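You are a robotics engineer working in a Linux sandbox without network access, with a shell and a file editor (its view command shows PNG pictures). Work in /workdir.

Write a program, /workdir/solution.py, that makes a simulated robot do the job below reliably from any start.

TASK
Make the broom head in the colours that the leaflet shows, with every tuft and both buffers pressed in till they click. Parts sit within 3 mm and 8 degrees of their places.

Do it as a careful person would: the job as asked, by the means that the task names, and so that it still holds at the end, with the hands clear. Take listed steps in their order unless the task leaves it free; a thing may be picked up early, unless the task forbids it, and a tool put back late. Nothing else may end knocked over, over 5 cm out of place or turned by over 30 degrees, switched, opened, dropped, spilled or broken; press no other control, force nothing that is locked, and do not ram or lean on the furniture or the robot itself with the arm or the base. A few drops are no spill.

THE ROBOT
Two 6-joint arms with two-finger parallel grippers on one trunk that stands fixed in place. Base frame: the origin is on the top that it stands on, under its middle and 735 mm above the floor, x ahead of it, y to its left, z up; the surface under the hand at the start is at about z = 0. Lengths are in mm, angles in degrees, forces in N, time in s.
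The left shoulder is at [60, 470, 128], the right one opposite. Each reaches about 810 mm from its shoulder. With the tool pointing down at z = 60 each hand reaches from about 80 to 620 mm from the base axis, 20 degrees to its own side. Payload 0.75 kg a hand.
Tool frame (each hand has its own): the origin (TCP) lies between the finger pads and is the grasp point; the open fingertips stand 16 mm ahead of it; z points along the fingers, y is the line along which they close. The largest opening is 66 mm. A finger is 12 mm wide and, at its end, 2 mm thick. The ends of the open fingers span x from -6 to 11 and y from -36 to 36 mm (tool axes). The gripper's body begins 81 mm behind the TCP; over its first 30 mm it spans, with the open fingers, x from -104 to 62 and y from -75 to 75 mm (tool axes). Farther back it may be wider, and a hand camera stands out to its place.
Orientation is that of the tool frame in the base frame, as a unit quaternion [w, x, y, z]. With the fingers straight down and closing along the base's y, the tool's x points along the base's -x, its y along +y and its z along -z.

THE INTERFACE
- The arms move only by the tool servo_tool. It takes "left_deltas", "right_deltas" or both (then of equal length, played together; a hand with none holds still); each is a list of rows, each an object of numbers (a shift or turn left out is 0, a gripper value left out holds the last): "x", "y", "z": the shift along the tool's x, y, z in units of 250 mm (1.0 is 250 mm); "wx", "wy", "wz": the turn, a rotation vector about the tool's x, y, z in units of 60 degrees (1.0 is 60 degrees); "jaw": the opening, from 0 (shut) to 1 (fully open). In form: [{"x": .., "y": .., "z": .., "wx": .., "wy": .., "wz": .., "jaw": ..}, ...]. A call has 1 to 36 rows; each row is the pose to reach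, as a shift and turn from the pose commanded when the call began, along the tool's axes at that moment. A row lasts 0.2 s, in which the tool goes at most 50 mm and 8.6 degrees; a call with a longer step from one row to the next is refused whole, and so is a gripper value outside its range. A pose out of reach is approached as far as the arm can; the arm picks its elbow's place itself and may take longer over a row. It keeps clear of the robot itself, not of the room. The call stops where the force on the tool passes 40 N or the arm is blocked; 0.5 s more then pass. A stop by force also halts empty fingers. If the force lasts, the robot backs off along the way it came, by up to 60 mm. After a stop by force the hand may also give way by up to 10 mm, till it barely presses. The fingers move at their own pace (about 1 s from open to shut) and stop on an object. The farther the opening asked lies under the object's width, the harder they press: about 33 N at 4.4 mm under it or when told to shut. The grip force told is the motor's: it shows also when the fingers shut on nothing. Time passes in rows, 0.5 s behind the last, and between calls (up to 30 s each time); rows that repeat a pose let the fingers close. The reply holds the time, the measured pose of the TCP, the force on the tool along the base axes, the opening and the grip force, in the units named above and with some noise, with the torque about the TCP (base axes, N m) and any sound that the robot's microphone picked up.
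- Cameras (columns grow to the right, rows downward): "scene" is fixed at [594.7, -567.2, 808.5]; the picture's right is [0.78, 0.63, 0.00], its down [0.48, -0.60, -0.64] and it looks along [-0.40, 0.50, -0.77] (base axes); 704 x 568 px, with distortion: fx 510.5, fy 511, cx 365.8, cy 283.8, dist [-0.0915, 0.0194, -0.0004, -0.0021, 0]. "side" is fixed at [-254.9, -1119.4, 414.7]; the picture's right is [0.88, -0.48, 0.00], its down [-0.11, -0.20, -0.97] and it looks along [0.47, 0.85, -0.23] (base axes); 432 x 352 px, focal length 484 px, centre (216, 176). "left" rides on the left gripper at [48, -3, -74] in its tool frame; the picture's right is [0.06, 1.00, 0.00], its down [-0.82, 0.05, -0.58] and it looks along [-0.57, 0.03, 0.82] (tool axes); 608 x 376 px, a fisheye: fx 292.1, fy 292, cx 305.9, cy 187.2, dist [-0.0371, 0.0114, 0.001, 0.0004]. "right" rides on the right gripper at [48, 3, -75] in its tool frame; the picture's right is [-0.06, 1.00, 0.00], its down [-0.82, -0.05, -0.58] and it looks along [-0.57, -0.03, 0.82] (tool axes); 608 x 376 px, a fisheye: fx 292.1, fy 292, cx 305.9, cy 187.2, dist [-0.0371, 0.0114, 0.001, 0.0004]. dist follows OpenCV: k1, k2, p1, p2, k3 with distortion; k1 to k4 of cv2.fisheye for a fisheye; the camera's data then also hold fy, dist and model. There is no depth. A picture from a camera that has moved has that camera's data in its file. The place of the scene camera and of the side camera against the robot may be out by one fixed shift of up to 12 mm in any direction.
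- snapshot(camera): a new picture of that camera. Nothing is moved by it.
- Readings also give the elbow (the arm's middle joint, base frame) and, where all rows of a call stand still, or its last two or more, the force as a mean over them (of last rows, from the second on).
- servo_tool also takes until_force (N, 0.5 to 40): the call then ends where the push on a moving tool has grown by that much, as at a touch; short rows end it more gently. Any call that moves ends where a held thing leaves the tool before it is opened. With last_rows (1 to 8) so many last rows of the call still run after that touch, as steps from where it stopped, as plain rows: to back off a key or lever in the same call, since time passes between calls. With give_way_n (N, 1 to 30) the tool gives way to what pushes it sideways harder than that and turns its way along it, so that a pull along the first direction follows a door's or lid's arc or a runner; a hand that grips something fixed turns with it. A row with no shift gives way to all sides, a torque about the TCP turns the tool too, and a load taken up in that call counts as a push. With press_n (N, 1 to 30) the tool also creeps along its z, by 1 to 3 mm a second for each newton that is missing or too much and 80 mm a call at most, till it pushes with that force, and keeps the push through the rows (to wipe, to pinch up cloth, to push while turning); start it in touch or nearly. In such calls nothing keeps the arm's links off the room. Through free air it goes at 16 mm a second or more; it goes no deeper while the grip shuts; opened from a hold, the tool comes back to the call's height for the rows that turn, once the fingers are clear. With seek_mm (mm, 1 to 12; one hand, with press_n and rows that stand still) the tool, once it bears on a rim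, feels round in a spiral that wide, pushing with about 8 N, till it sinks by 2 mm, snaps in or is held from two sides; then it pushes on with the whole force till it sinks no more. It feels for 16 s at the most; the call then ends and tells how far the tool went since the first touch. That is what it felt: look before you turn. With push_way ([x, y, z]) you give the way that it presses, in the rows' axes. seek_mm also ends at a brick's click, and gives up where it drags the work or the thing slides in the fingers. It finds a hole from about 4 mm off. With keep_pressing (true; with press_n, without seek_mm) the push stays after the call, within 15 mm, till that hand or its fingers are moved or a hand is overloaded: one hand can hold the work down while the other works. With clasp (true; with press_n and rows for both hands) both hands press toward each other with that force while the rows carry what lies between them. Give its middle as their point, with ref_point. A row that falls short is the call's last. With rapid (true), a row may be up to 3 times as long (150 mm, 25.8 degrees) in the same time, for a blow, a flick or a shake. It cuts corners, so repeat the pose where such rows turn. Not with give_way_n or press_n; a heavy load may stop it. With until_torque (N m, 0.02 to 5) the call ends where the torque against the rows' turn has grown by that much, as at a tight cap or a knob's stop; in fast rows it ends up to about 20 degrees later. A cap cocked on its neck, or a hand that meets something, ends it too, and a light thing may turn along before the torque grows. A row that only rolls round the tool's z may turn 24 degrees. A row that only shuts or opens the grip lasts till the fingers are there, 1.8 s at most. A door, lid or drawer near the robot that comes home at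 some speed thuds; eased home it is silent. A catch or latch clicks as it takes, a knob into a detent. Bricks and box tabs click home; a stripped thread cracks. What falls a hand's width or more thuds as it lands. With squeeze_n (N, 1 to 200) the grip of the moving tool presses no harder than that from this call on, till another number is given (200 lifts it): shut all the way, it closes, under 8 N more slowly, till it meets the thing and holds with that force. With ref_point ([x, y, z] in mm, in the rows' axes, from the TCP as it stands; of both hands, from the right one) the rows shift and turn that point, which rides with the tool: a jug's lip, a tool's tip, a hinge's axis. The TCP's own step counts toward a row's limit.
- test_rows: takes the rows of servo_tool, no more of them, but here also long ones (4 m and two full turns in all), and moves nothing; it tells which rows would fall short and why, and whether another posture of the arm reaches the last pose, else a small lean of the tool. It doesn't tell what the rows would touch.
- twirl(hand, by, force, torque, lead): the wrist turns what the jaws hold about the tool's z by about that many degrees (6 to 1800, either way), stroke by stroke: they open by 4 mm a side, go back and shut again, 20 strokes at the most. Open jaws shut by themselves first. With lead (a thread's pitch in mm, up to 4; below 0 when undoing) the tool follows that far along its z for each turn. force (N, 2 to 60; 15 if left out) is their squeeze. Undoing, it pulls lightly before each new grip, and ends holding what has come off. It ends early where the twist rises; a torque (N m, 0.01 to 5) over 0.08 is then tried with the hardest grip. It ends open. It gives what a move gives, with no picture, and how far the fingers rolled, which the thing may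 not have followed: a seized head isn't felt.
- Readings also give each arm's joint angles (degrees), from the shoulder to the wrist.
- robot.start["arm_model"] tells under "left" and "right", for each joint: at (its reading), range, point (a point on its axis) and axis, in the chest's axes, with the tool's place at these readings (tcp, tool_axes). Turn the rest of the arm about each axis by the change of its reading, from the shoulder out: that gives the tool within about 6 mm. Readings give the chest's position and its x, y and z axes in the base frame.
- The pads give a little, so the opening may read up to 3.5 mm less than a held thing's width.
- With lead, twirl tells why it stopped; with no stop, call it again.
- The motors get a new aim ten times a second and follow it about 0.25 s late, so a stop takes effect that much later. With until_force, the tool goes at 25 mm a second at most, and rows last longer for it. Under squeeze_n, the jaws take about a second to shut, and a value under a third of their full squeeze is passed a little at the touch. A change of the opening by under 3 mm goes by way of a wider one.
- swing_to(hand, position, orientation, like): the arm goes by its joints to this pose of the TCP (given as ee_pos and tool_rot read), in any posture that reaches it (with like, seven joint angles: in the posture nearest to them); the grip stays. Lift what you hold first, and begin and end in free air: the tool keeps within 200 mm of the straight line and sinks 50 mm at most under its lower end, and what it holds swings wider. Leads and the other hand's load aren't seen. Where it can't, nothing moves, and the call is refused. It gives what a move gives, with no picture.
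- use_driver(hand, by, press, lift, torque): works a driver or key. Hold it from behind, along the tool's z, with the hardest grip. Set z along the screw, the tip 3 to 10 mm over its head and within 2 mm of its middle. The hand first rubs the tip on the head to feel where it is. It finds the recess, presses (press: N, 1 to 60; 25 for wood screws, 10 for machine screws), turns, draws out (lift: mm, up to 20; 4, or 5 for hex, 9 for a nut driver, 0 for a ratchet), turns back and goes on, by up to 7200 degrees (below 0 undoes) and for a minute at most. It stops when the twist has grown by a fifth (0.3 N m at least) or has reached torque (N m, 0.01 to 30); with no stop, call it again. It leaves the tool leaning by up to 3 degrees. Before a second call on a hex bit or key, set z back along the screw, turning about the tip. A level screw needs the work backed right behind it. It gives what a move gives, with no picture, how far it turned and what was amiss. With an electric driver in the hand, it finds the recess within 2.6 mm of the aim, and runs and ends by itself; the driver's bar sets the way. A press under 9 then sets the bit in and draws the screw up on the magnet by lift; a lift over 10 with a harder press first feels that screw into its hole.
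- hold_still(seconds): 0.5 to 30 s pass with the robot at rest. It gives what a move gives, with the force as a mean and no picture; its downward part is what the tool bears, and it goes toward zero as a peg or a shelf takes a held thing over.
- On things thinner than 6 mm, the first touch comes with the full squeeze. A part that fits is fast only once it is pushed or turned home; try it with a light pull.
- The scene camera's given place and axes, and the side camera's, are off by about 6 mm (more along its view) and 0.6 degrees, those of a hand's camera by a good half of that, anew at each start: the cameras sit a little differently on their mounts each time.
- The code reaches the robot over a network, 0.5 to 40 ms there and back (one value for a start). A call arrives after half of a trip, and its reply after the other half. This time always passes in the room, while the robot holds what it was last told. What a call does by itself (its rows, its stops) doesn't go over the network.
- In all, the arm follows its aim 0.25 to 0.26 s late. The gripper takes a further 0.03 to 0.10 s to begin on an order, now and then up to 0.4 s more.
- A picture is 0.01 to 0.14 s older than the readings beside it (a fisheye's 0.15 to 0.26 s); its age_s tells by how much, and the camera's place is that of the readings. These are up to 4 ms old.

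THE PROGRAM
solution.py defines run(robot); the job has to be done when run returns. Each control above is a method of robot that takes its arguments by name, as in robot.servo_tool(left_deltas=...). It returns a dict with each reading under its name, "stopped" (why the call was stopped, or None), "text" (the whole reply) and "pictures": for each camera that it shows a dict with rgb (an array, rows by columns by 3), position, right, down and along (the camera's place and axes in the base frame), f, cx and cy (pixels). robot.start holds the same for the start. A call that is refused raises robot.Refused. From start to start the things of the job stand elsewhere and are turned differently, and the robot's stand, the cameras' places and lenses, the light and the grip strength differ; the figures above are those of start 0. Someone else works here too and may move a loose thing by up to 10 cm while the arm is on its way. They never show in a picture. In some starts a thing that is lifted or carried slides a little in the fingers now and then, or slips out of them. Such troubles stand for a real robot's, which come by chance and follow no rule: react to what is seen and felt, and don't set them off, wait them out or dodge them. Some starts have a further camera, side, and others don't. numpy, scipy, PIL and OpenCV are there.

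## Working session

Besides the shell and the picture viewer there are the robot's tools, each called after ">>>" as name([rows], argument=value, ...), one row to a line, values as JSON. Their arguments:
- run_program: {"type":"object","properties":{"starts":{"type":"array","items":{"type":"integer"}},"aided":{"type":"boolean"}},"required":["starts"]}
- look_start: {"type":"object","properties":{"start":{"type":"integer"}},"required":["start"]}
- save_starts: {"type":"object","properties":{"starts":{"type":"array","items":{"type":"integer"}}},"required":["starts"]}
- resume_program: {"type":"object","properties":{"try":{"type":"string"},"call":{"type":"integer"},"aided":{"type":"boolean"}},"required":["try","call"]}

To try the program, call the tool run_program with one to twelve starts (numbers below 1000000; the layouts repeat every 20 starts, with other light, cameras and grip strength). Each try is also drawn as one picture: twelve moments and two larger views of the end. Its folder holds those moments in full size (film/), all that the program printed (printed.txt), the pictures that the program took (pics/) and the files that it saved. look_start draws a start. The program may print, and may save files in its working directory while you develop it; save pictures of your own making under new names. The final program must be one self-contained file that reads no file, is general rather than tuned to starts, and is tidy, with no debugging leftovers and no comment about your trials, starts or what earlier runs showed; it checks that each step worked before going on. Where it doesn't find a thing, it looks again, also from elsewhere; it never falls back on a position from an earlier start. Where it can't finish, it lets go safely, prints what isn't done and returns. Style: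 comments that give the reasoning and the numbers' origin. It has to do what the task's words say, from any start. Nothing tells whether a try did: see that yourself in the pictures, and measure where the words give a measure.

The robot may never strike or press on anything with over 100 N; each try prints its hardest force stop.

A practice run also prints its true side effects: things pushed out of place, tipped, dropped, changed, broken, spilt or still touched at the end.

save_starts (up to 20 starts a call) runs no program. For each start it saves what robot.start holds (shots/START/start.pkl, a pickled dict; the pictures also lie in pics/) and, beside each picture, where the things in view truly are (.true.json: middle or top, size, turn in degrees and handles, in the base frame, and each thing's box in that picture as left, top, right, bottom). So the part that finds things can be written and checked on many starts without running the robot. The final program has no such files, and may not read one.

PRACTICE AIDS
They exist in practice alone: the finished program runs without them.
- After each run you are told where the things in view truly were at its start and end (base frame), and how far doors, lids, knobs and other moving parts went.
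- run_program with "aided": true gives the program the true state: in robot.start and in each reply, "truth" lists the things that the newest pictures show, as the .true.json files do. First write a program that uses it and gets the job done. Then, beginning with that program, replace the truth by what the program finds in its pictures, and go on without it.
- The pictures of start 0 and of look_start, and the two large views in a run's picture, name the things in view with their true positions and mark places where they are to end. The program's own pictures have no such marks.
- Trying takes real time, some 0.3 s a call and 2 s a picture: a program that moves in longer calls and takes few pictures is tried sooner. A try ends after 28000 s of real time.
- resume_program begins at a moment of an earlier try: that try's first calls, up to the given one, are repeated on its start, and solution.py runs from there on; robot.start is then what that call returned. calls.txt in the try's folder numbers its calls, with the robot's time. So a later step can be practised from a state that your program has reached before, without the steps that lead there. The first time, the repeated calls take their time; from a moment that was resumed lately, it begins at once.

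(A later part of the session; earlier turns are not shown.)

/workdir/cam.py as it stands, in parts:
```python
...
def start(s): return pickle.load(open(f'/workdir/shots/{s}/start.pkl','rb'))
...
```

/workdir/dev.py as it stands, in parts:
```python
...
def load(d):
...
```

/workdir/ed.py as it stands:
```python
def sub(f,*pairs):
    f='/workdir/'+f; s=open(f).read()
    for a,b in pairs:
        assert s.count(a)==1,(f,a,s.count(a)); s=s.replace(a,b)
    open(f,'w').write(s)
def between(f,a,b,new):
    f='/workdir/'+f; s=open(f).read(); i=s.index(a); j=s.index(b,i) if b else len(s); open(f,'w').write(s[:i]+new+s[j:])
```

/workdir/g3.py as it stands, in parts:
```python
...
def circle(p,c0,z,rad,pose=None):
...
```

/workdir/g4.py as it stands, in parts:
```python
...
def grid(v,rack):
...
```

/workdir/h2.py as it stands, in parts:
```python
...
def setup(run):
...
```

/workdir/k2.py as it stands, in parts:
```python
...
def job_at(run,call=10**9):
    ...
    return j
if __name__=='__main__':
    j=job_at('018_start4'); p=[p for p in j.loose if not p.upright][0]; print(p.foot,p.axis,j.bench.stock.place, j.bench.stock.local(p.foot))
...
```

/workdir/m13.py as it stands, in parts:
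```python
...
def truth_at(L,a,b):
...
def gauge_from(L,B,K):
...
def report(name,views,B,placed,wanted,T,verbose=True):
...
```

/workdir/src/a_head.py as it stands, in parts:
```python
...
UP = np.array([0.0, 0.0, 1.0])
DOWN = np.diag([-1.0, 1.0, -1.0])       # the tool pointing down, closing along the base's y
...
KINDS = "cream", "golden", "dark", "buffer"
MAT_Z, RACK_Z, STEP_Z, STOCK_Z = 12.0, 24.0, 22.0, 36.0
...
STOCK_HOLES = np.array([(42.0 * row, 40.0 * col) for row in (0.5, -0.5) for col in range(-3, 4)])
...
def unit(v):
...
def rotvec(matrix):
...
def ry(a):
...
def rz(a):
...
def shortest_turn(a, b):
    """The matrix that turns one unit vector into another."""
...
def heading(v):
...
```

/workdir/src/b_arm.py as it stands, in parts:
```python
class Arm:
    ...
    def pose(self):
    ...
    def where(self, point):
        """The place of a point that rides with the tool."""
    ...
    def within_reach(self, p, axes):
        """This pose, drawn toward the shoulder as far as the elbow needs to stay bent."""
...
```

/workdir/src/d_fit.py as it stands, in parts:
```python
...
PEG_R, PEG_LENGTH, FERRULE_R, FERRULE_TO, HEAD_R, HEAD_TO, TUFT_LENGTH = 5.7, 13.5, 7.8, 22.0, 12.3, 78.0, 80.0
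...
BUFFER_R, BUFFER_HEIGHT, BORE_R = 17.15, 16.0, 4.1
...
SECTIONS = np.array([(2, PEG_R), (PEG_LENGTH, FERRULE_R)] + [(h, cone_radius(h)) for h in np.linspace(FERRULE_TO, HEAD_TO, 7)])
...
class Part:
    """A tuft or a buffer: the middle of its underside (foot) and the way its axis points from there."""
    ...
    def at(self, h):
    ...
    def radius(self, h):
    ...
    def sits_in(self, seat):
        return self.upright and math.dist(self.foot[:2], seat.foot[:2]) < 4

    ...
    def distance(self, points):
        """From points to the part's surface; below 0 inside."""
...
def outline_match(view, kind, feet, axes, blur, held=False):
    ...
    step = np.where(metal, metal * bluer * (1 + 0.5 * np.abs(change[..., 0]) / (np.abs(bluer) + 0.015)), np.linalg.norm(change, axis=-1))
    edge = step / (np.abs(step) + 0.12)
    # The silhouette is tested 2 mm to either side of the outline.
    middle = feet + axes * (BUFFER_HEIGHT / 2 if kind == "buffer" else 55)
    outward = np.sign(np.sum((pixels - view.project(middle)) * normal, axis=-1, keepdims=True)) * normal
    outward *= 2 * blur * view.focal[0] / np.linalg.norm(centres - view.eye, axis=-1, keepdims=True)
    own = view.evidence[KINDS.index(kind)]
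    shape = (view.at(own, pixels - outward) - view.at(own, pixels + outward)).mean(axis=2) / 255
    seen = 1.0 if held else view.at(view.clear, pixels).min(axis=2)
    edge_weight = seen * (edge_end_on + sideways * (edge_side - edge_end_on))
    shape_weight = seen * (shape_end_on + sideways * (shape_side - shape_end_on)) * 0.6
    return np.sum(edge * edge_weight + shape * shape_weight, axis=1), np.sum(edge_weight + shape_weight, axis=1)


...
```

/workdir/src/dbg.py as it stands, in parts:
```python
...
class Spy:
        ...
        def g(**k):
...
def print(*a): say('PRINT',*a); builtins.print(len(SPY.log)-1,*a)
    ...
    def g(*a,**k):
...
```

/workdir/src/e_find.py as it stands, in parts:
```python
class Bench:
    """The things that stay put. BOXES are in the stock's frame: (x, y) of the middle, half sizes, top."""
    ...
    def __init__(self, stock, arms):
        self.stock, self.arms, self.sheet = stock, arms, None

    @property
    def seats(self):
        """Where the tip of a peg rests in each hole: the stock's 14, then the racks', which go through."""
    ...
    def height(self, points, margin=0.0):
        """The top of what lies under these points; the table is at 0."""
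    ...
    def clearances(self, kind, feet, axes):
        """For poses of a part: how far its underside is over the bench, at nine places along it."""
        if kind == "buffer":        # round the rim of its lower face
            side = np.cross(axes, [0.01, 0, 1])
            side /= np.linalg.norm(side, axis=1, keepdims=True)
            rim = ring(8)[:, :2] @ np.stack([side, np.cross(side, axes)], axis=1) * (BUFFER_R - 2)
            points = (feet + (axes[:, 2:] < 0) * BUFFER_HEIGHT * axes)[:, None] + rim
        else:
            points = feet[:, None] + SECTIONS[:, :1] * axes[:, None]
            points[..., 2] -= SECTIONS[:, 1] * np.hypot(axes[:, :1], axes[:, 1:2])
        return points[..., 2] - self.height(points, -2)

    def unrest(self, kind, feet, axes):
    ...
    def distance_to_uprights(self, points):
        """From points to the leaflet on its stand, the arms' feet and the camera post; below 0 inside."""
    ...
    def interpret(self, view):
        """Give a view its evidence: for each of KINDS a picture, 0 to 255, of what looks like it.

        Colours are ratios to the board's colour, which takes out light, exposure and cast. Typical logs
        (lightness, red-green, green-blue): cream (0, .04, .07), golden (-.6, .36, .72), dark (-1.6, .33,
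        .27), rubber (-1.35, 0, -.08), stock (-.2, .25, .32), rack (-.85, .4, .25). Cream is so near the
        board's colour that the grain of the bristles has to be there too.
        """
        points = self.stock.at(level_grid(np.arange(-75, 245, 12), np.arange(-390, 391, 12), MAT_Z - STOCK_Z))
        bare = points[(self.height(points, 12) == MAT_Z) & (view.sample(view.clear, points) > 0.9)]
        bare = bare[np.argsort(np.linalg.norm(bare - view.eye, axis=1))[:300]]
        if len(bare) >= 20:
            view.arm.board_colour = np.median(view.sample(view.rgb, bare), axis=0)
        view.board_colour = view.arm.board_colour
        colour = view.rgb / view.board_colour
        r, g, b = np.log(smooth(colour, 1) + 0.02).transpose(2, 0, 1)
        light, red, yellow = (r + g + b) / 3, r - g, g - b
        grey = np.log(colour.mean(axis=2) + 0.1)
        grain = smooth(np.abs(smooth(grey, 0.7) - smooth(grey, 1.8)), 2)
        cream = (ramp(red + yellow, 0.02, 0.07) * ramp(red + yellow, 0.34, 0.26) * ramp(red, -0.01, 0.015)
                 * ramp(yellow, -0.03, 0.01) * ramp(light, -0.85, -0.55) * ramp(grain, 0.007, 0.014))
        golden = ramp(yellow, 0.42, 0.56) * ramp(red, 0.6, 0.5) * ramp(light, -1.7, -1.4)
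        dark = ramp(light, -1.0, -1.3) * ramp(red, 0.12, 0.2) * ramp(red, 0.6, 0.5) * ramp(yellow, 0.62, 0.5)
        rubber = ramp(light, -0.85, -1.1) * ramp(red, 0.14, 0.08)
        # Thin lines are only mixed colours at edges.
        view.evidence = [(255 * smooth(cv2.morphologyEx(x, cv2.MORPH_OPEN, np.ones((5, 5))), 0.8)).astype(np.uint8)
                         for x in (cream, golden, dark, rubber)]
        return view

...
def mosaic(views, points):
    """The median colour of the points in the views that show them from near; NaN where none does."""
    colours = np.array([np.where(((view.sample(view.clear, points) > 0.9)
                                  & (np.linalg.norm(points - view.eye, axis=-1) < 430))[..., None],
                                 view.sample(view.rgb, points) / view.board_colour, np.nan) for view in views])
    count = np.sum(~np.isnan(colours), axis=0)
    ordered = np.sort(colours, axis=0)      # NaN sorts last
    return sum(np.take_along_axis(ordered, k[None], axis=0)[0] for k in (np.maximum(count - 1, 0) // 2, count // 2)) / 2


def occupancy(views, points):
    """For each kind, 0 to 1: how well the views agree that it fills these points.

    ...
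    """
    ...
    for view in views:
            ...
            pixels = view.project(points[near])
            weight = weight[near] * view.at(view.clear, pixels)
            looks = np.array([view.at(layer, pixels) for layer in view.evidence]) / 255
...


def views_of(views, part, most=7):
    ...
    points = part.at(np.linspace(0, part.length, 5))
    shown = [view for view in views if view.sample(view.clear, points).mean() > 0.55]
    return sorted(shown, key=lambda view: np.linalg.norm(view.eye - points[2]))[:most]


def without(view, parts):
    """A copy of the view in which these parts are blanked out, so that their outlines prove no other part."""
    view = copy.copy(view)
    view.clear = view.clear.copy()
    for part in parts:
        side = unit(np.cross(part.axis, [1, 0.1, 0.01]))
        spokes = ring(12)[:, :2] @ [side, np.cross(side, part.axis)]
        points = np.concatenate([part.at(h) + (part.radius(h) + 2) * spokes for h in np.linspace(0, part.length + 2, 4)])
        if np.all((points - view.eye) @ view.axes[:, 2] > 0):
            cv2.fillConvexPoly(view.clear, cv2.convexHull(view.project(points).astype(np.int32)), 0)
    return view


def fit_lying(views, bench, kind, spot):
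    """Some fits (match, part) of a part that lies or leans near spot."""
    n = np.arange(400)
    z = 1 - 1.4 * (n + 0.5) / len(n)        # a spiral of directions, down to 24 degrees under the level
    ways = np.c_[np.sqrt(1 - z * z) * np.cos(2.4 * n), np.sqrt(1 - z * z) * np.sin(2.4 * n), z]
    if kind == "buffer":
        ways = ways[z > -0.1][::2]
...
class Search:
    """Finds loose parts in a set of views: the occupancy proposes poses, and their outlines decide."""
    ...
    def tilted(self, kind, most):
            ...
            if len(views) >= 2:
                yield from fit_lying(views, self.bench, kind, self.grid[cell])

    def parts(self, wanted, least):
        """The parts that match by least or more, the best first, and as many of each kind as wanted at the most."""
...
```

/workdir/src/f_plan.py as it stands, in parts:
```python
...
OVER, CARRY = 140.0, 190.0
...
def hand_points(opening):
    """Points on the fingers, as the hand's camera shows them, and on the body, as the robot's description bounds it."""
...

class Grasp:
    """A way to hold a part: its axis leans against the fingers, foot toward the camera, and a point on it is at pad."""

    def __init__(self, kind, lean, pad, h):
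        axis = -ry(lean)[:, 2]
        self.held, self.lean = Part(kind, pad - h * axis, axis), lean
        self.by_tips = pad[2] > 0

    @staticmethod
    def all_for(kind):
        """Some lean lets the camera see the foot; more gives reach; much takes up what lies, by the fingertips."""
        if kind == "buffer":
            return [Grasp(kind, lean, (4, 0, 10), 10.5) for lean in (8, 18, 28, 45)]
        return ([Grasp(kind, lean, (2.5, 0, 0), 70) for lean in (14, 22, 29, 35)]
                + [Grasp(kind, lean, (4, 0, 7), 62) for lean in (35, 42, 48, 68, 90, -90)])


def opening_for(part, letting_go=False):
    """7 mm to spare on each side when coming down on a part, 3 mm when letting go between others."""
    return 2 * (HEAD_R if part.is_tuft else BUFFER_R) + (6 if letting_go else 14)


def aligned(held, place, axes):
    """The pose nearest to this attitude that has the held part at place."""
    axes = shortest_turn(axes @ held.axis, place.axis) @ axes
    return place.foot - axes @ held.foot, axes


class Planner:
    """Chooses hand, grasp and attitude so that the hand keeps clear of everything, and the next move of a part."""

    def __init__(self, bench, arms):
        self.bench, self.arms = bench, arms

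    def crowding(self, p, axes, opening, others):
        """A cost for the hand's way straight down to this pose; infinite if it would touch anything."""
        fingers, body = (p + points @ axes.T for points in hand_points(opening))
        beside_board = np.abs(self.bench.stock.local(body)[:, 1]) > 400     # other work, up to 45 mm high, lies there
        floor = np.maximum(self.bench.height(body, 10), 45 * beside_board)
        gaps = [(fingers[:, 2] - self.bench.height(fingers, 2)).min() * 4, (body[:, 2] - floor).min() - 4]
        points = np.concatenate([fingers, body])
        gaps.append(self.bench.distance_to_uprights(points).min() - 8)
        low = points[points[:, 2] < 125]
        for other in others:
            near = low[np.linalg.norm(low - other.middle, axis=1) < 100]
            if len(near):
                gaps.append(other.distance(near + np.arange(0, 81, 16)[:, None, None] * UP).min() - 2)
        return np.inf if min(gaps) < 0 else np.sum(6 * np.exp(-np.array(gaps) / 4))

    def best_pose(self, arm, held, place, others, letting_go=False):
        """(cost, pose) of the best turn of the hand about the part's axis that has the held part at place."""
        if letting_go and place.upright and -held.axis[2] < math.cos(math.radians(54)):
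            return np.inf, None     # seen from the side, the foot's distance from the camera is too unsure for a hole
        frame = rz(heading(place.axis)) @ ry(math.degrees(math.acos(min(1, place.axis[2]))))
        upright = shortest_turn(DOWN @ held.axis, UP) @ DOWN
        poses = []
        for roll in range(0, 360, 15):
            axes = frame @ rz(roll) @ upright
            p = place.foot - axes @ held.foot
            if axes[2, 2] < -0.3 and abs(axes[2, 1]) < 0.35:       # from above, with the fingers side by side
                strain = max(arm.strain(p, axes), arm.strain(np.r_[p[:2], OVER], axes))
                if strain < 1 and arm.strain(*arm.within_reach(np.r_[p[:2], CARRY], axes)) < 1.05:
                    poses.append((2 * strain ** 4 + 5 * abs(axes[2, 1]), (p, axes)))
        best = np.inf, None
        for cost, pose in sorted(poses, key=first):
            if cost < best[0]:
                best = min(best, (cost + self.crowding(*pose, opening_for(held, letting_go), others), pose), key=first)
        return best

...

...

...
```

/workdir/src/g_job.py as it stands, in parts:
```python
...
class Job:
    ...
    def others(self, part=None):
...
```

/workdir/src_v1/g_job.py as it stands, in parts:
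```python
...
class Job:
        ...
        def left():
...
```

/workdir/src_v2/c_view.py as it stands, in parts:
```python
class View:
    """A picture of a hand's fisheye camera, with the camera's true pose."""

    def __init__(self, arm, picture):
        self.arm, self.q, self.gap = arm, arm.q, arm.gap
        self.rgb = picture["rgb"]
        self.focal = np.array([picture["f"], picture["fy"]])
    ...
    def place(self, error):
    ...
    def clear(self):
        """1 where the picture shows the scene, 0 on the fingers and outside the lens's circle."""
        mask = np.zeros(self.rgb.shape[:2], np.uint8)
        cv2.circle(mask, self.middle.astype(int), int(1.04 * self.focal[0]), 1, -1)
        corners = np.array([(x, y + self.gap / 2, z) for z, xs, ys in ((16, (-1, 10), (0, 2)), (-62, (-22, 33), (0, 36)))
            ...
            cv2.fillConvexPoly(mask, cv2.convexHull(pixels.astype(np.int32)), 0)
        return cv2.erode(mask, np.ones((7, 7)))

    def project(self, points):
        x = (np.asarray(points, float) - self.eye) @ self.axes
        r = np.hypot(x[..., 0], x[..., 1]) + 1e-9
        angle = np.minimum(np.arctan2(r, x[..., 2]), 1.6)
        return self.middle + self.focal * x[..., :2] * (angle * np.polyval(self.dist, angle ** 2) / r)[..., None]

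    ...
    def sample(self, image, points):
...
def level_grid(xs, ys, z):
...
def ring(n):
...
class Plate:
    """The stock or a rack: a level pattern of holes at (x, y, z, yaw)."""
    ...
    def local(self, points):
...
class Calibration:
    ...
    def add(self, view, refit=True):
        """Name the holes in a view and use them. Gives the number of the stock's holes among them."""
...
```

```bash
cd /workdir && rm -rf src_v3 && cp -r src src_v3
python3 - <<'E'
from ed import *
sub('src/c_view.py',
('''        """1 where the picture shows the scene, 0 on the fingers and outside the lens's circle."""
        mask = np.zeros(self.rgb.shape[:2], np.uint8)
        cv2.circle(mask, self.middle.astype(int), int(1.04 * self.focal[0]), 1, -1)''',
'''        """How far each pixel sees, in steps of DEPTH_STEP: 0 on the fingers and outside the lens's circle."""
        mask = np.zeros(self.rgb.shape[:2], np.uint8)
        cv2.circle(mask, self.middle.astype(int), int(1.04 * self.focal[0]), 255, -1)'''),
('''        return cv2.erode(mask, np.ones((7, 7)))
''','''        return cv2.erode(mask, np.ones((7, 7)))

    def shows(self, points, pixels=None):
        """Whether nothing known hides these points; pixels, if given, are where to look at their depths."""
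        reach = self.at(self.clear, self.project(points) if pixels is None else pixels)
        return reach * self.DEPTH_STEP > np.linalg.norm(points - self.eye, axis=-1)
'''),
('''camera's true pose."""

    def __init__(self, arm, picture):''','''camera's true pose."""

    DEPTH_STEP = 3.0        # mm; a byte then reaches across the bench

    def __init__(self, arm, picture):'''))
sub('src/d_fit.py',
("view.at(view.clear, pixels).min(axis=2)","view.shows(centres, pixels).all(axis=2)"),
('''        return self.upright and math.dist(self.foot[:2], seat.foot[:2]) < 4''',
'''        """A buffer may hang askew on its pin."""
        return self.kind == seat.kind and (self.upright or not self.is_tuft) and math.dist(self.foot[:2], seat.foot[:2]) < 5'''))
sub('src/e_find.py',
("        self.stock, self.arms, self.sheet = stock, arms, None\n",
'''        self.stock, self.arms, self.sheet, self.parts = stock, arms, None, []

    def among(self, parts):
        """The bench with these parts on it, for another one to rest on."""
        bench = copy.copy(self)
        bench.parts = list(parts)
        return bench
'''),
('''how far its underside is over the bench, at nine places along it."""''','''how far it is from the bench and the parts on it, at several places along it."""'''),
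('''            points = (feet + (axes[:, 2:] < 0) * BUFFER_HEIGHT * axes)[:, None] + rim
        else:
            points = feet[:, None] + SECTIONS[:, :1] * axes[:, None]
            points[..., 2] -= SECTIONS[:, 1] * np.hypot(axes[:, :1], axes[:, 1:2])
        return points[..., 2] - self.height(points, -2)
''','''            points, radii = (feet + (axes[:, 2:] < 0) * BUFFER_HEIGHT * axes)[:, None] + rim, 0
        else:
            points, radii = feet[:, None] + SECTIONS[:, :1] * axes[:, None], SECTIONS[:, 1]
        gaps = points[..., 2] - radii * np.hypot(axes[:, :1], axes[:, 1:2]) - self.height(points, -2)
        middle = points.mean(axis=(0, 1))
        for part in self.parts:
            if math.dist(part.middle[:2], middle[:2]) < 100:
                gaps = np.minimum(gaps, part.distance(points) - radii)
        return gaps
'''),
("(view.sample(view.clear, points) > 0.9)]\n        bare","view.shows(points)]\n        bare"),
('''    colours = np.array([np.where(((view.sample(view.clear, points) > 0.9)
                                  & (np.linalg.norm(points - view.eye, axis=-1) < 430))[..., None],''',
'''    colours = np.array([np.where((view.shows(points) & (np.linalg.norm(points - view.eye, axis=-1) < 430))[..., None],'''),
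("weight[near] * view.at(view.clear, pixels)","weight[near] * view.shows(points[near], pixels)"),
("view.sample(view.clear, points).mean() > 0.55","view.shows(points).mean() > 0.55"),
("fit_lying(views, self.bench, kind, self.grid[cell])","fit_lying(views, self.bench.among(self.known), kind, self.grid[cell])"))
between('src/e_find.py','def without(','def fit_lying','''def without(view, parts):
    """A copy of the view that sees only as far as these parts, so that their outlines prove no other part."""
    slices = []
    for part in parts:
        side = unit(np.cross(part.axis, [1, 0.1, 0.01]))
        spokes = ring(12)[:, :2] @ [side, np.cross(side, part.axis)]
        rings = np.array([part.at(h) + (part.radius(h) + 2) * spokes for h in np.linspace(0, part.length + 2, 7)])
        if np.all((rings - view.eye) @ view.axes[:, 2] > 0):
            pixels, depths = view.project(rings).astype(np.int32), np.linalg.norm(rings.mean(axis=1) - view.eye, axis=1)
            slices += [(depths[k:k + 2].min(), pixels[k:k + 2].reshape(-1, 2)) for k in range(6)]
    reach = np.full_like(view.clear, 255)
    for depth, pixels in sorted(slices, key=first, reverse=True):
        cv2.fillConvexPoly(reach, cv2.convexHull(pixels), min(255, int(depth / view.DEPTH_STEP)))
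    view = copy.copy(view)
    view.clear = np.minimum(view.clear, reach)
    return view


''')
E
grep -n "\.clear" src/*.py
cat > m16.py <<'E'
from m13 import *
# search eval on the take_stock moments of job runs; arg run[:call,call]
def job_scenes(run,calls=None,most=3):
    L,K,arms,V,B=setup(run); ga=gauge_from(L,B,K); ks=[k for k in K if k[1]=='stock'][1:]; n=0; seen=set()
    for i,t,S in ks:
        if calls and i not in calls: continue
        key=len(S['placed'])
        if not calls and key in seen: continue
        seen.add(key)
        ids=[j for j in V if j<=i][-14:]
        for arm,col in zip(arms.values(),S['board']): arm.board_colour=col
        views=[B.interpret(V[j]) for j in ids]; seats=[Part(*p) for p in S['seats']]; placed=[seats[j] for j in S['placed']]
        T=[dict(t,c=np.array(t['centre'])-ga(np.array(t['centre']))) for t in truth_at(L,ids[0],i+1) if 'tuft' in t['name'] or 'buffer' in t['name']]
        before=[k for j,t,k in K if t in('state',) and j<ids[0]][-1]
        allT=truth_at(L,0,i+1)
        known=placed+[p for p in (Part(*p) for p in S['loose']) if any(math.dist(p.foot,q[1])<4 for q in before['loose']) and p.upright]
        T=[t for t in T if not any(math.dist(p.middle,t['c'])<8 for p in known)]
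        wanted={k:sum(s.kind==k for s in seats)-sum(p.kind==k for p in known) for k in KINDS}
        yield f'{run}:{i}',views,B,known,wanted,T
if __name__=='__main__':
    for a in sys.argv[1:]:
        run,_,c=a.partition(':')
        for sc in job_scenes(run,[int(x) for x in c.split(',')] if c else None): report(*sc)
E
(python3 m16.py 018_start1:449,492,601,688 018_start2 018_start4 018_start17:765,808 > /tmp/o1.txt 2>&1 & python3 m16.py 018_start{7,8,6,10,11,15} > /tmp/o2.txt 2>&1; wait); cat /tmp/o1.txt /tmp/o2.txt | cut -c1-220
```

```text
src/c_view.py:41:        reach = self.at(self.clear, self.project(points) if pixels is None else pixels)
src/d_fit.py:180:    part.foot, part.axis = feet[0] + np.clip(-bench.clearances(part.kind, feet, axes).min(), 0, 3) * UP, axes[0]
src/dbg.py:62:    QS.clear()
src/e_find.py:54:        gaps = self.clearances(kind, feet, axes)
src/e_find.py:187:    reach = np.full_like(view.clear, 255)
src/e_find.py:191:    view.clear = np.minimum(view.clear, reach)
018_start1:449 14 views 9s true 1 of 1 bad 0 phantoms [(0.64, 'gold'), (0.57, 'gold'), (0.48, 'gold')]
  ok golden q1.04 f0.86 d1.2 tilt 79/80 z105
018_start1:492 14 views 6s true 1 of 1 bad 1 phantoms [(0.49, 'gold'), (0.48, 'gold'), (0.39, 'gold')]
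  MISSED golden [260. -55. 105.] tilt80 cands(q,f,d,tilt) []
018_start1:601 14 views 12s true 1 of 1 bad 0 phantoms [(0.62, 'gold'), (0.61, 'gold'), (0.53, 'gold')]
  ok golden q1.08 f0.90 d1.4 tilt 80/80 z105
018_start1:688 14 views 8s true 1 of 1 bad 2 phantoms [(0.58, 'gold'), (0.58, 'gold'), (0.5, 'gold')]
  FALSE golden q0.58 f0.42 mid[250.  61.  81.] tilt14 d120
  MISSED golden [260. -56. 105.] tilt80 cands(q,f,d,tilt) []
018_start2:361 14 views 12s true 2 of 2 bad 0 phantoms [(0.64, 'gold'), (0.32, 'gold'), (0.29, 'gold')]
  ok golden q1.11 f0.81 d1.1 tilt 84/86 z10
  ok golden q1.07 f0.88 d4.6 tilt 28/28 z66
018_start2:569 14 views 8s true 2 of 1 bad 1 phantoms [(0.76, 'gold'), (0.48, 'gold')]
  ok golden q1.04 f0.86 d5.3 tilt 27/28 z66
  MISSED rubber [419.  37.  20.] tilt0 cands(q,f,d,tilt) []
018_start4:249 14 views 12s true 1 of 1 bad 0 phantoms [(0.68, 'crea'), (0.57, 'crea'), (0.56, 'crea')]
  ok cream q0.86 f0.36 d1.7 tilt 86/87 z46
018_start4:397 14 views 8s true 1 of 1 bad 0 phantoms [(0.56, 'crea'), (0.53, 'crea'), (0.52, 'crea')]
  ok cream q0.84 f0.71 d0.7 tilt 85/86 z22
018_start4:504 14 views 10s true 1 of 1 bad 0 phantoms [(0.62, 'crea'), (0.62, 'crea'), (0.59, 'crea')]
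  ok cream q0.85 f0.77 d1.0 tilt 86/86 z22
018_start17:765 14 views 9s true 1 of 1 bad 0 phantoms [(0.77, 'crea'), (0.74, 'crea'), (0.65, 'crea')]
  ok cream q0.85 f0.21 d4.5 tilt 83/86 z46
018_start17:808 14 views 8s true 1 of 1 bad 2 phantoms [(0.98, 'crea'), (0.91, 'crea'), (0.88, 'crea')]
  FALSE cream q0.98 f0.23 mid[219. -52.  59.] tilt95 d25 ttilt86
  MISSED cream  [217. -30.  46.] tilt86 cands(q,f,d,tilt) [(0.77, 0.33, 22, 87), (0.88, 0.32, 23, 87), (0.98, 0.23, 25, 95), (0.53, 0.27, 30, 79), (0.91, 0.31, 21, 87), (0.83, 0.3, 25, 92), (0.71, 0.31, 27, 83), (0.63, 0
018_start7:179 14 views 18s true 1 of 1 bad 0 phantoms [(0.54, 'crea'), (0.48, 'crea'), (0.46, 'crea')]
  ok cream q0.81 f0.58 d1.1 tilt 87/86 z22
018_start7:385 14 views 7s true 1 of 1 bad 2 phantoms [(0.69, 'crea'), (0.68, 'crea'), (0.59, 'crea')]
  FALSE cream q0.69 f0.35 mid[278.  -4. 112.] tilt86 d166
  MISSED cream  [355. 113.  22.] tilt86 cands(q,f,d,tilt) []
018_start8:364 14 views 19s true 2 of 2 bad 1 phantoms [(0.64, 'gold'), (0.48, 'gold'), (0.45, 'gold')]
  ok golden q1.11 f0.88 d0.6 tilt 86/86 z22
  MISSED dark b [506. 344.  10.] tilt86 cands(q,f,d,tilt) []
018_start8:635 14 views 11s true 2 of 2 bad 1 phantoms [(0.72, 'gold'), (0.71, 'gold'), (0.67, 'gold')]
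  ok golden q1.14 f0.90 d1.4 tilt 83/86 z22
  MISSED dark b [506. 344.  10.] tilt86 cands(q,f,d,tilt) []
018_start6:243 14 views 2s true 1 of 1 bad 0 phantoms []
018_start6:708 14 views 7s true 1 of 1 bad 0 phantoms [(0.42, 'buff'), (0.42, 'buff'), (0.35, 'buff')]
  ok buffer q0.77 f0.48 d5.9 tilt 0/17 z25
018_start10:391 14 views 4s true 1 of 1 bad 0 phantoms [(0.32, 'gold')]
018_start10:482 14 views 1s true 1 of 1 bad 0 phantoms [(0.27, 'gold')]
018_start11:216 14 views 12s true 2 of 2 bad 2 phantoms [(0.79, 'crea'), (0.59, 'crea'), (0.57, 'crea')]
  FALSE cream q0.79 f0.31 mid[333. -26. 104.] tilt58 d268
  MISSED cream  [ 350. -480.   10.] tilt86 cands(q,f,d,tilt) []
018_start11:325 14 views 7s true 2 of 2 bad 2 phantoms [(0.5, 'crea'), (0.5, 'crea'), (0.5, 'crea')]
  FALSE cream q0.50 f0.62 mid[553. 132.  69.] tilt57 d196
  MISSED cream  [ 350. -480.   10.] tilt86 cands(q,f,d,tilt) []
018_start11:530 14 views 15s true 2 of 2 bad 0 phantoms [(0.79, 'crea'), (0.76, 'crea'), (0.65, 'crea')]
  ok cream q1.22 f0.58 d1.7 tilt 84/86 z34
  ok dark q0.53 f0.85 d2.1 tilt 16/15 z52
018_start15:252 14 views 10s true 1 of 1 bad 0 phantoms [(0.62, 'crea'), (0.46, 'crea'), (0.45, 'crea')]
  ok cream q0.90 f0.88 d1.9 tilt 93/94 z28
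018_start15:634 14 views 1s true 1 of 1 bad 0 phantoms [(0.23, 'gold')]
018_start15:761 14 views 1s true 1 of 1 bad 0 phantoms [(0.33, 'dark')]
```

```bash
cd /workdir && python3 - <<'E'
from ed import *
between('src/e_find.py','def without(','def fit_lying','''def without(view, parts):
    """A copy of the view that is blind behind these parts and on their outlines, which must prove no other part."""
    reach = view.clear.copy()
    for part in parts:
        side = unit(np.cross(part.axis, [1, 0.1, 0.01]))
        spokes = ring(12)[:, :2] @ [side, np.cross(side, part.axis)]
        rings = np.array([part.at(h) + part.radius(h) * spokes for h in np.linspace(0, part.length, 7)])
        if np.all((rings - view.eye) @ view.axes[:, 2] > 0):
            pixels, depths = view.project(rings).round().astype(np.int32), np.linalg.norm(rings.mean(axis=1) - view.eye, axis=1)
            own = np.full_like(reach, 255)
            for k in np.argsort(-depths[1:]):
                depth = min(depths[k:k + 2].min() / view.DEPTH_STEP, 255)
                cv2.fillConvexPoly(own, cv2.convexHull(pixels[k:k + 2].reshape(-1, 2)), int(depth))
            cv2.polylines(own, [cv2.convexHull(pixels.reshape(-1, 2)), pixels[-1]], True, 0, int(4 * view.focal[0] / depths[3]) + 1)
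            reach = np.minimum(reach, own)
    view = copy.copy(view)
    view.clear = reach
    return view


''')
E
cat > runn.sh <<'E'
(python3 m16.py 018_start1:449,601,688 018_start2 018_start4 018_start17:765,808 > /tmp/o1.txt 2>&1 & python3 m16.py 018_start{7,8,11} 018_start15:252 018_start6:708 > /tmp/o2.txt 2>&1; wait); cat /tmp/o1.txt /tmp/o2.txt | cut -c1-160 | sed 's/ 14 views//; s/018_start//'
E
bash runn.sh
```

```text
1:449 9s true 1 of 1 bad 0 phantoms [(0.79, 'gold'), (0.77, 'gold'), (0.4, 'gold')]
  ok golden q0.95 f0.80 d1.5 tilt 80/80 z105
1:601 7s true 1 of 1 bad 0 phantoms [(0.57, 'gold'), (0.55, 'gold'), (0.54, 'gold')]
  ok golden q1.04 f0.86 d0.8 tilt 79/80 z105
1:688 8s true 1 of 1 bad 2 phantoms [(0.56, 'gold'), (0.53, 'gold'), (0.52, 'gold')]
  FALSE golden q0.56 f0.21 mid[298. -25.  43.] tilt82 d79
  MISSED golden [260. -56. 105.] tilt80 cands(q,f,d,tilt) []
2:361 11s true 2 of 2 bad 0 phantoms [(0.64, 'gold'), (0.53, 'gold'), (0.37, 'gold')]
  ok golden q1.11 f0.81 d1.1 tilt 84/86 z10
  ok golden q1.09 f0.86 d4.1 tilt 29/28 z66
2:569 4s true 2 of 1 bad 1 phantoms [(0.56, 'gold')]
  ok golden q1.09 f0.82 d6.2 tilt 27/28 z66
  MISSED rubber [419.  37.  20.] tilt0 cands(q,f,d,tilt) []
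4:249 10s true 1 of 1 bad 0 phantoms [(0.67, 'crea'), (0.57, 'crea'), (0.56, 'crea')]
  ok cream q0.85 f0.35 d2.3 tilt 85/87 z46
4:397 8s true 1 of 1 bad 0 phantoms [(0.61, 'crea'), (0.49, 'crea'), (0.45, 'crea')]
  ok cream q0.84 f0.71 d0.7 tilt 85/86 z22
4:504 7s true 1 of 1 bad 0 phantoms [(0.5, 'crea'), (0.39, 'crea'), (0.37, 'crea')]
  ok cream q0.85 f0.77 d1.0 tilt 86/86 z22
17:765 6s true 1 of 1 bad 0 phantoms [(0.53, 'crea'), (0.48, 'crea'), (0.42, 'crea')]
  ok cream q0.90 f0.22 d6.0 tilt 82/86 z46
17:808 10s true 1 of 1 bad 1 phantoms [(0.53, 'crea'), (0.52, 'crea'), (0.45, 'crea')]
  MISSED cream  [217. -30.  46.] tilt86 cands(q,f,d,tilt) [(0.67, 0.13, 3, 84), (0.48, 0.09, 29, 93), (0.63, 0.07, 14, 61), (0.68, 0.19, 2, 86)]
7:179 14s true 1 of 1 bad 0 phantoms [(0.54, 'crea'), (0.46, 'crea'), (0.45, 'crea')]
  ok cream q0.81 f0.58 d1.1 tilt 87/86 z22
7:385 7s true 1 of 1 bad 1 phantoms [(0.5, 'crea'), (0.5, 'crea'), (0.46, 'crea')]
  MISSED cream  [355. 113.  22.] tilt86 cands(q,f,d,tilt) []
8:364 16s true 2 of 2 bad 1 phantoms [(0.64, 'gold'), (0.48, 'gold'), (0.38, 'gold')]
  ok golden q1.11 f0.88 d0.6 tilt 86/86 z22
  MISSED dark b [506. 344.  10.] tilt86 cands(q,f,d,tilt) []
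8:635 12s true 2 of 2 bad 1 phantoms [(0.63, 'gold'), (0.62, 'gold'), (0.51, 'gold')]
  ok golden q1.14 f0.90 d1.4 tilt 83/86 z22
  MISSED dark b [506. 344.  10.] tilt86 cands(q,f,d,tilt) []
11:216 14s true 2 of 2 bad 1 phantoms [(0.41, 'crea'), (0.36, 'crea'), (0.24, 'crea')]
  MISSED cream  [ 350. -480.   10.] tilt86 cands(q,f,d,tilt) []
11:325 8s true 2 of 2 bad 2 phantoms [(0.51, 'crea'), (0.51, 'crea'), (0.51, 'crea')]
  FALSE cream q0.51 f0.27 mid[481. 130.  23.] tilt87 d131
  MISSED cream  [ 350. -480.   10.] tilt86 cands(q,f,d,tilt) []
11:530 17s true 2 of 2 bad 0 phantoms [(0.74, 'crea'), (0.7, 'crea'), (0.53, 'crea')]
  ok cream q1.22 f0.58 d1.7 tilt 84/86 z34
  ok dark q0.53 f0.85 d2.1 tilt 16/15 z52
15:252 11s true 1 of 1 bad 0 phantoms [(0.49, 'crea'), (0.44, 'crea'), (0.36, 'crea')]
  ok cream q0.90 f0.88 d1.9 tilt 93/94 z28
6:708 5s true 1 of 1 bad 0 phantoms [(0.42, 'buff'), (0.42, 'buff'), (0.35, 'buff')]
  ok buffer q0.77 f0.48 d5.9 tilt 0/17 z25
```

```bash
cd /workdir && python3 - <<'E'
from ed import *
between('src/f_plan.py','class Grasp:','def aligned','''class Grasp:
    """A way to hold a part: its axis leans against the fingers, foot toward the camera, and a point on it is at pad."""

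    def __init__(self, kind, lean, pad, h, spare=7):
        axis = -ry(lean)[:, 2]
        self.held, self.lean, self.by_tips = Part(kind, pad - h * axis, axis), lean, pad[2] > 0
        widest = h + 9 / max(0.1, abs(axis[0]))      # a cone is held where it leaves the pads
        self.width = 2 * self.held.radius(widest)
        self.opening = self.width + 2 * spare

    @staticmethod
    def usual(kind):
        """Some lean lets the camera see the foot; more gives reach; much takes up what lies, by the fingertips."""
        if kind == "buffer":
            return [Grasp(kind, lean, (4, 0, 10), 10.5) for lean in (8, 18, 28, 45)]
        return ([Grasp(kind, lean, (2.5, 0, 0), 70) for lean in (14, 22, 29, 35)]
                + [Grasp(kind, lean, (4, 0, 7), 62) for lean in (35, 42, 48, 68, 90, -90)])

    @staticmethod
    def makeshift(kind):
        """For what has fallen into a corner: anywhere along it, at any lean, and by less of the fingertips."""
        return [Grasp(kind, lean, (4, 0, z), h, spare) for lean in range(-110, 111, 20) for z in (8, 12)
                for h in ((8,) if kind == "buffer" else (18, 32, 46, 60, 72)) for spare in (2.5, 5)]


def letting_go(part):
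    """The opening that leaves 3 mm on each side."""
    return 2 * part.radius(part.length) + 6


''')
between('src/f_plan.py','class Planner:',None,'''class Planner:
    """Chooses hand, grasp and attitude so that the hand keeps clear of everything, and the next move of a part."""

    def __init__(self, bench, arms):
        self.bench, self.arms = bench, arms
        self.shunned = []       # poses at which a grasp has failed

    def crowding(self, p, axes, opening, others, slack=0.0):
        """A cost for the hand's way straight down to this pose; infinite if it would come within a margin less slack."""
        fingers, body = (p + points @ axes.T for points in hand_points(opening))
        beside_board = np.abs(self.bench.stock.local(body)[:, 1]) > 400     # other work, up to 45 mm high, lies there
        floor = np.maximum(self.bench.height(body, 10), 45 * beside_board)
        gaps = [(fingers[:, 2] - self.bench.height(fingers, 2)).min() * 4, (body[:, 2] - floor).min() - 4]
        points = np.concatenate([fingers, body])
        gaps.append(self.bench.distance_to_uprights(points).min() - 8)
        low = points[points[:, 2] < 125]
        for other in others:
            near = low[np.linalg.norm(low - other.middle, axis=1) < 100]
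            if len(near) and min(gaps) >= -slack:
                gaps.append(other.distance(near + np.arange(0, 81, 16)[:, None, None] * UP).min() - 2)
        return np.inf if min(gaps) < -slack else np.sum(6 * np.exp(-np.array(gaps) / 4))

    @staticmethod
    def poses(arm, held, place, slant=20):
        """(cost, pose) for each turn of the hand about the part's axis that has the held part at place.

        The fingers come from above, and the line between them is within slant degrees of level.
        """
        frame = rz(heading(place.axis)) @ ry(math.degrees(math.acos(np.clip(place.axis[2], -1, 1))))
        upright = shortest_turn(DOWN @ held.axis, UP) @ DOWN
        for roll in range(0, 360, 15):
            axes = frame @ rz(roll) @ upright
            p = place.foot - axes @ held.foot
            if axes[2, 2] < -0.3 and abs(axes[2, 1]) < math.sin(math.radians(slant)):
                strain = max(arm.strain(p, axes), arm.strain(np.r_[p[:2], OVER], axes))
                if strain < 1 and arm.strain(*arm.within_reach(np.r_[p[:2], CARRY], axes)) < 1.05:
                    yield 2 * strain ** 4 + 5 * abs(axes[2, 1]), (p, axes)

    def roomiest(self, poses, opening, others, slack=0.0, to_beat=np.inf):
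        """The (cost, pose) that is best when its crowding counts too."""
        best = np.inf, None
        for cost, pose in sorted(poses, key=first):
            if cost < min(best[0], to_beat):
                best = min(best, (cost + self.crowding(*pose, opening, others, slack), pose), key=first)
        return best

    def untried(self, poses):
        return [(cost, (p, axes)) for cost, (p, axes) in poses
                if not any(math.dist(p, q) < 6 and np.linalg.norm(rotvec(axes.T @ turned)) < 20 for q, turned in self.shunned)]

    def pose_to_take(self, arm, grasp, part, others):
        return self.roomiest(self.untried(self.poses(arm, grasp.held, part)), grasp.opening, others)

    def pose_to_leave(self, arm, held, place, others):
        if self.is_hole(place) and -held.axis[2] < math.cos(math.radians(54)):
            return np.inf, None     # seen from the side, the foot's distance from the camera is too unsure for a hole
        return self.roomiest(self.poses(arm, held, place), letting_go(held), others)

    def makeshift(self, part, others, arms):
        """(cost, arm, grasp, pose) that takes up a part which no usual grasp fits; the fingers may brush past things."""
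        best = np.inf, None, None, None
        for grasp in Grasp.makeshift(part.kind):
            shallow = max(0, grasp.held.middle[2] - 9) if not part.is_tuft else 0
            for arm in arms:
                poses = self.untried(self.poses(arm, grasp.held, part, 50))
                cost, pose = self.roomiest(poses, grasp.opening, others + [part], 2.0, best[0] - grasp.risk)
                best = min(best, (cost + grasp.risk, arm, grasp, pose), key=first)
        return best

    def way_out(self, part, pose, opening, others):
        """How to draw a gripped part 70 mm out from between others: straight up unless along itself is freer."""
        h, reach = np.linspace(0, part.length, 9), np.arange(10, 71, 10)[:, None, None]
        ways = [UP] + [unit(np.r_[way[:2], max(way[2], 0.1)]) for way in (part.axis, -part.axis) if way[2] > -0.3]
        ways[1:] = [way for way in ways[1:] if all(self.crowding(pose[0] + d * way, pose[1], opening, others, 2.0) < np.inf for d in (35, 70))]
        return 70 * max(ways, key=lambda way: min([(other.distance(part.at(h) + reach * way) - part.radius(h)).min() for other in others] + [-2]))

    def is_hole(self, place):
        return place.foot[2] < self.bench.height(place.foot) - 5

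    @staticmethod
    def is_free(place, others):
        """No other part is at this place or over it."""
        h = np.linspace(0, place.length, 9)
        column = place.at(h) + np.arange(0, 81, 10)[:, None, None] * UP
        return all((other.distance(column) - place.radius(h)).min() > 3 for other in others)

    def spots(self):
        """Places on the bare board, well away from the arms' feet."""
        spots = self.bench.stock.at(level_grid((-40, 20, 95, 150, 205), (-340, -260, -70, 0, 70, 260, 340), MAT_Z - STOCK_Z))
        return spots[(self.bench.height(spots, 30) == MAT_Z) & (self.bench.distance_to_uprights(spots) > 60)]

    def stands(self, kind):
        """Where a part may wait between two grasps: a tuft in a rack or lying on the board, a buffer on the board."""
        if kind == "buffer":
            return [Part(kind, spot) for spot in self.spots()]
        axes = [rz(yaw) @ unit([HEAD_TO, 0, HEAD_R - PEG_R]) for yaw in range(0, 360, 90)]
        # It is let go 4 mm up, which keeps the fingertips off the board.
        lying = [Part(kind, spot + (PEG_R + 4) * UP - 40 * axis * [1, 1, 0], axis) for spot in self.spots() for axis in axes]
        return ([Part(kind, seat) for seat in self.bench.seats[len(STOCK_HOLES):]]
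                + [part for part in lying if np.all(self.bench.height(part.at([0, 40, 80]), 14) == MAT_Z)])

    def open_stand(self, arm, held, others):
        """The place on the board with most room round it where a part that is held anyhow can be left."""
        stands = [stand for stand in self.stands(held.kind) if not self.is_hole(stand)]
        stands += [Part(held.kind, spot) for spot in self.spots() if held.is_tuft]
        stands += [Part(held.kind, spot + BUFFER_HEIGHT * UP, -UP) for spot in self.spots() if not held.is_tuft]

        def cost(stand):
            ends = stand.at([0, stand.length])
            room = min([other.distance(ends).min() for other in others] + [self.bench.distance_to_uprights(ends).min() / 2, 70])
            walls = sum(self.bench.height(ends, margin).max() > MAT_Z for margin in (20, 35, 50))
            return self.pose_to_leave(arm, held, stand, others)[0] - room / 5 + 2 * walls + 4 * stand.upright * held.is_tuft

        costs = [(cost(stand), stand) for stand in stands if self.is_free(stand, others)]
        return min([entry for entry in costs if entry[0] < np.inf], key=first, default=(0, None))[1]

    def next_move(self, part, goals, others, relays):
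        """(cost, arm, grasp, pose to pick at, place) for the first leg of the part's best way to a goal.

        The way goes by that many stands. It is found backward from the goals; None if there is none.
        """
        grasps = Grasp.usual(part.kind)

        @lru_cache(None)
        def way(arm, grasp, place, leaving):
            if place.is_tuft and not (place.upright or grasp.by_tips) or (place in goals and place.foot[2] > MAT_Z + 5 and abs(grasp.lean) > 35):
                return np.inf, None
            return self.pose_to_leave(arm, grasp.held, place, others) if leaving else self.pose_to_take(arm, grasp, place, others)

        def best_leg(start, ends):
            best = (np.inf,)
            for grasp in grasps:
                for arm in self.arms:
                    cost = abs(grasp.lean) / 10 + grasp.by_tips
                    if cost + ends[0][0] < best[0]:
                        picking, pose = way(arm, grasp, start, False)
                        for rest, end in ends:
                            total = cost + picking + rest + math.dist(start.foot, end.foot) / 200
                            if total < best[0]:
                                best = min(best, (total + way(arm, grasp, end, True)[0], arm, grasp, pose, end), key=first)
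            return best

        ends = [(0, goal) for goal in goals if self.is_free(goal, others)]
        stands = [stand for stand in self.stands(part.kind) if relays and self.is_free(stand, others)]
        for _ in range(relays):
            ends = sorted([(best_leg(stand, ends)[0], stand) for stand in stands if ends], key=first)
            ends = [end for end in ends if end[0] < np.inf]
        move = best_leg(part, ends) if ends else (np.inf,)
        return move if move[0] < np.inf else None


''')
sub('src/f_plan.py',
('''            shallow = max(0, grasp.held.middle[2] - 9) if not part.is_tuft else 0
''',''),
('''        self.opening = self.width + 2 * spare
''','''        self.opening = self.width + 2 * spare
        self.risk = (pad[2] - 8) * 0.7 + abs(h - 0.6 * self.held.length) / 20       # of a shallow or lopsided hold
'''))
E
cat > k3.py <<'E'
from k2 import *
from m16 import job_scenes, Search
import sys
def show(j,p):
    t=time.time(); c,arm,g,pose=j.planner.makeshift(p,j.others(p),j.arms)
    print(' part',p.kind,p.foot,p.axis,'cost %.1f'%c,'%.0fs'%(time.time()-t))
    if pose:
        h=-(g.held.foot-[4,0,0])@g.held.axis
        print('   ',arm.name,'lean',g.lean,'held',g.held.foot,'risk',round(g.risk,1),'open',round(g.opening-g.width,1),'p',pose[0],'z',pose[1][:,2],'y',pose[1][:,1],'out',j.planner.way_out(p,pose,g.width,j.others(p)))
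        t=time.time(); s=j.planner.open_stand(arm,g.held,j.others(p)); print('    stand',s and (j.bench.stock.local(s.foot),s.axis),'%.0fs'%(time.time()-t))
for run,call in (('018_start1',449),('018_start2',361),('018_start2',569),('018_start4',249),('018_start4',760),('018_start7',179),('018_start8',364),('018_start17',765),('018_start11',530),('018_start15',252)):
    j=job_at(run,call); f=f'/tmp/found_{run}_{call}.pkl'
    import os
    if not os.path.exists(f):
        _,views,B,known,wanted,T=next(job_scenes(run,[call])); P=Search(views,B,known).parts(wanted,.7); pickle.dump(([(p.kind,p.foot,p.axis) for p in P],[(p.kind,p.foot,p.axis) for p in known]),open(f,'wb'))
    P,known=[[Part(*x) for x in l] for l in pickle.load(open(f,'rb'))]
    j.loose=P+known[len(j.placed):]; print(run,call,len(j.placed))
    for p in P: show(j,p)
E
python3 k3.py
```

```text
018_start1 449 7
 part golden [262.27 -16.52  99.18] [-0.04 -0.98  0.18] cost 12.1 3s
    right lean -70 held [-63.66   0.    36.63] risk 4.0 open 10.0 p [259.2  -85.34 124.64] z [ 0.01  0.17 -0.99] y [-1.    0.04  0.  ] out [ 0.  0. 70.]
    stand (array([  19.25, -300.15,  -14.3 ]), array([-0.  , -1.  ,  0.08])) 0s
018_start2 361 6
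 part golden [ 469.26 -304.35    6.39] [ 0.99 -0.01  0.1 ] cost 3.4 1s
    right lean 90 held [50.  0.  8.] risk 0.1 open 10.0 p [ 518.19 -304.82   19.43] z [ 0.1  -0.   -0.99] y [0.01 1.   0.  ] out [ 0.  0. 70.]
    stand (array([ -79.86, -260.21,  -14.3 ]), array([1.  , 0.  , 0.08])) 0s
 part golden [235.97 -64.89  34.95] [-0.31  0.36  0.88] cost 6.4 5s
    right lean 50 held [17.79  0.   19.57] risk 1.5 open 10.0 p [229.89 -57.73  59.67] z [-0.24  0.28 -0.93] y [-0.76 -0.65  0.  ] out [ 0.  0. 70.]
    stand (array([  -0.14, -259.79,  -14.3 ]), array([-1.  ,  0.  ,  0.08])) 0s
018_start2 569 9
 part golden [236.18 -64.29  36.48] [-0.31  0.33  0.89] cost 8.0 6s
    right lean 50 held [17.79  0.   19.57] risk 1.5 open 10.0 p [230.26 -57.98  61.47] z [-0.27  0.29 -0.92] y [-0.73 -0.68  0.  ] out [ 0.  0. 70.]
    stand (array([  -0.14, -259.79,  -14.3 ]), array([-1.  ,  0.  ,  0.08])) 0s
018_start4 249 2
 part cream [188.67 -88.21  42.62] [-0.08 -0.99  0.09] cost 3.5 1s
    right lean -90 held [-42.   0.   8.] risk 0.1 open 10.0 p [ 185.49 -129.25   54.17] z [-0.01 -0.09 -1.  ] y [-1.    0.08  0.  ] out [ 0.  0. 70.]
    stand (array([  19.59, -300.14,  -14.3 ]), array([-0.  , -1.  ,  0.08])) 0s
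018_start4 760 5
 part buffer [ 410.75 -436.2    12.  ] [0. 0. 1.] cost 6.2 1s
    right lean -10 held [ 2.61  0.   19.88] risk 2.9 open 10.0 p [ 413.76 -441.42   31.12] z [-0.09  0.15 -0.98] y [0.87 0.5  0.  ] out [ 0.  0. 70.]
    stand (array([ 95.,  70., -24.]), array([0., 0., 1.])) 0s
 part cream [ 173.42 -301.18   18.83] [-0.04 -1.    0.07] cost 4.8 1s
    right lean -110 held [-52.38   0.   -12.52] risk 0.6 open 10.0 p [ 171.36 -354.06   28.83] z [-0.02 -0.41 -0.91] y [-1.    0.04  0.  ] out [ 0.  0. 70.]
    stand (array([  19.59, -300.14,  -14.3 ]), array([-0.  , -1.  ,  0.08])) 0s
018_start7 179 0
 part cream [314.24 113.59  20.56] [1.   0.01 0.05] cost 6.9 2s
    left lean 90 held [36.  0.  8.] risk 0.8 open 5.0 p [349.81 113.82  30.27] z [ 0.05  0.   -1.  ] y [-0.01  1.    0.  ] out [ 0.  0. 70.]
    stand (array([ 20.16, 379.86, -14.3 ]), array([-0.  , -1.  ,  0.08])) 0s
018_start8 364 6
 part golden [271.19 -38.11  19.91] [ 0.02 -1.    0.07] cost 11.8 2s
    right lean -90 held [-68.   0.  12.] risk 4.0 open 10.0 p [ 269.35 -105.23   36.  ] z [ 0.26 -0.06 -0.96] y [-0.97 -0.04 -0.26] out [ 0.  0. 70.]
    stand (array([  -0.14, -340.18,  -14.3 ]), array([-1.  ,  0.  ,  0.08])) 0s
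018_start17 765 15
 part cream [236.63   3.06  46.37] [-0.48 -0.87  0.14] cost 25.8 2s
    left lean -110 held [-12.91   0.     5.84] risk 4.3 open 5.0 p [236.7   -7.1   56.25] z [-0.63 -0.17 -0.76] y [-0.73  0.48  0.5 ] out [33.51 61.05  7.03]
    stand (array([ -0.15, 260.53, -14.3 ]), array([-1.  ,  0.  ,  0.08])) 0s
018_start11 530 5
 part cream [ 364.59 -296.55   30.56] [0.41 0.91 0.11] cost 3.1 1s
    right lean 90 held [50.  0.  8.] risk 0.1 open 10.0 p [ 384.63 -252.     43.9 ] z [ 0.04  0.1  -0.99] y [-0.91  0.41  0.  ] out [ 0.  0. 70.]
    stand (array([  19.63, -379.86,  -14.3 ]), array([0.  , 1.  , 0.08])) 0s
018_start15 252 2
 part cream [341.77 351.43  30.48] [-0.67  0.74 -0.06] cost 2.9 1s
    left lean -110 held [-39.23   0.    -7.73] risk 0.1 open 10.0 p [314.94 380.83  34.27] z [-0.19  0.21 -0.96] y [0.74 0.67 0.  ] out [ 0.  0. 70.]
    stand (array([-79.86, 259.6 , -14.3 ]), array([1.  , 0.  , 0.08])) 0s
```

```bash
cd /workdir && grep -n "opening_for\|best_pose\|all_for" src/*.py | cut -c1-140; python3 - <<'E'
from k2 import *
for r in ('018_start7','018_start8','018_start4','018_start2'):
    L,K=pickle.load(open(f'/workdir/runs/{r}/log.pkl','rb')); S=[k for i,t,k in K if t=='state'][0]; st=Plate(STOCK_HOLES,S['plates'][0])
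    print(r,S['plates'][0],[ (st.local(p[:3]).round(1),round(p[3]-st.place[3],2)) for p in S['plates'][1:]])
E
```

```text
src/g_job.py:138:            self.travel(arm, p + aside * axes[:, 1] * [1, 1, 0], axes, jaw=opening_for(part))
src/g_job.py:201:            cost, pose = self.planner.best_pose(arm, self.held, place, self.others(), letting_go=True)
src/g_job.py:243:        arm.grip(opening_for(self.held, letting_go=True))
src/g_job.py:265:        stands = [(self.planner.best_pose(arm, self.held, stand, others, True)[0] + 3 * (not stand.upright), stand)
src/g_job.py:314:        _, pose = self.planner.best_pose(arm, grasp.held, part, self.others(part))
018_start7 [257.35  16.5   36.     0.23] [(array([ 125. , -229.9,  -12. ]), np.float64(-0.03)), (array([125. , 230.1, -12. ]), np.float64(-0.03))]
018_start8 [210.54  63.87  36.     0.26] [(array([125. , 230.1, -12. ]), np.float64(-0.0)), (array([ 125.1, -230.1,  -12. ]), np.float64(-0.05))]
018_start4 [210.41 -88.05  36.    -0.59] [(array([124.9, 229.9, -12. ]), np.float64(0.03)), (array([ 124.9, -229.9,  -12. ]), np.float64(-0.02))]
018_start2 [214.06  17.54  36.    -0.3 ] [(array([124.9, 230.1, -12. ]), np.float64(0.02)), (array([ 125. , -229.9,  -12. ]), np.float64(-0.01))]
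```

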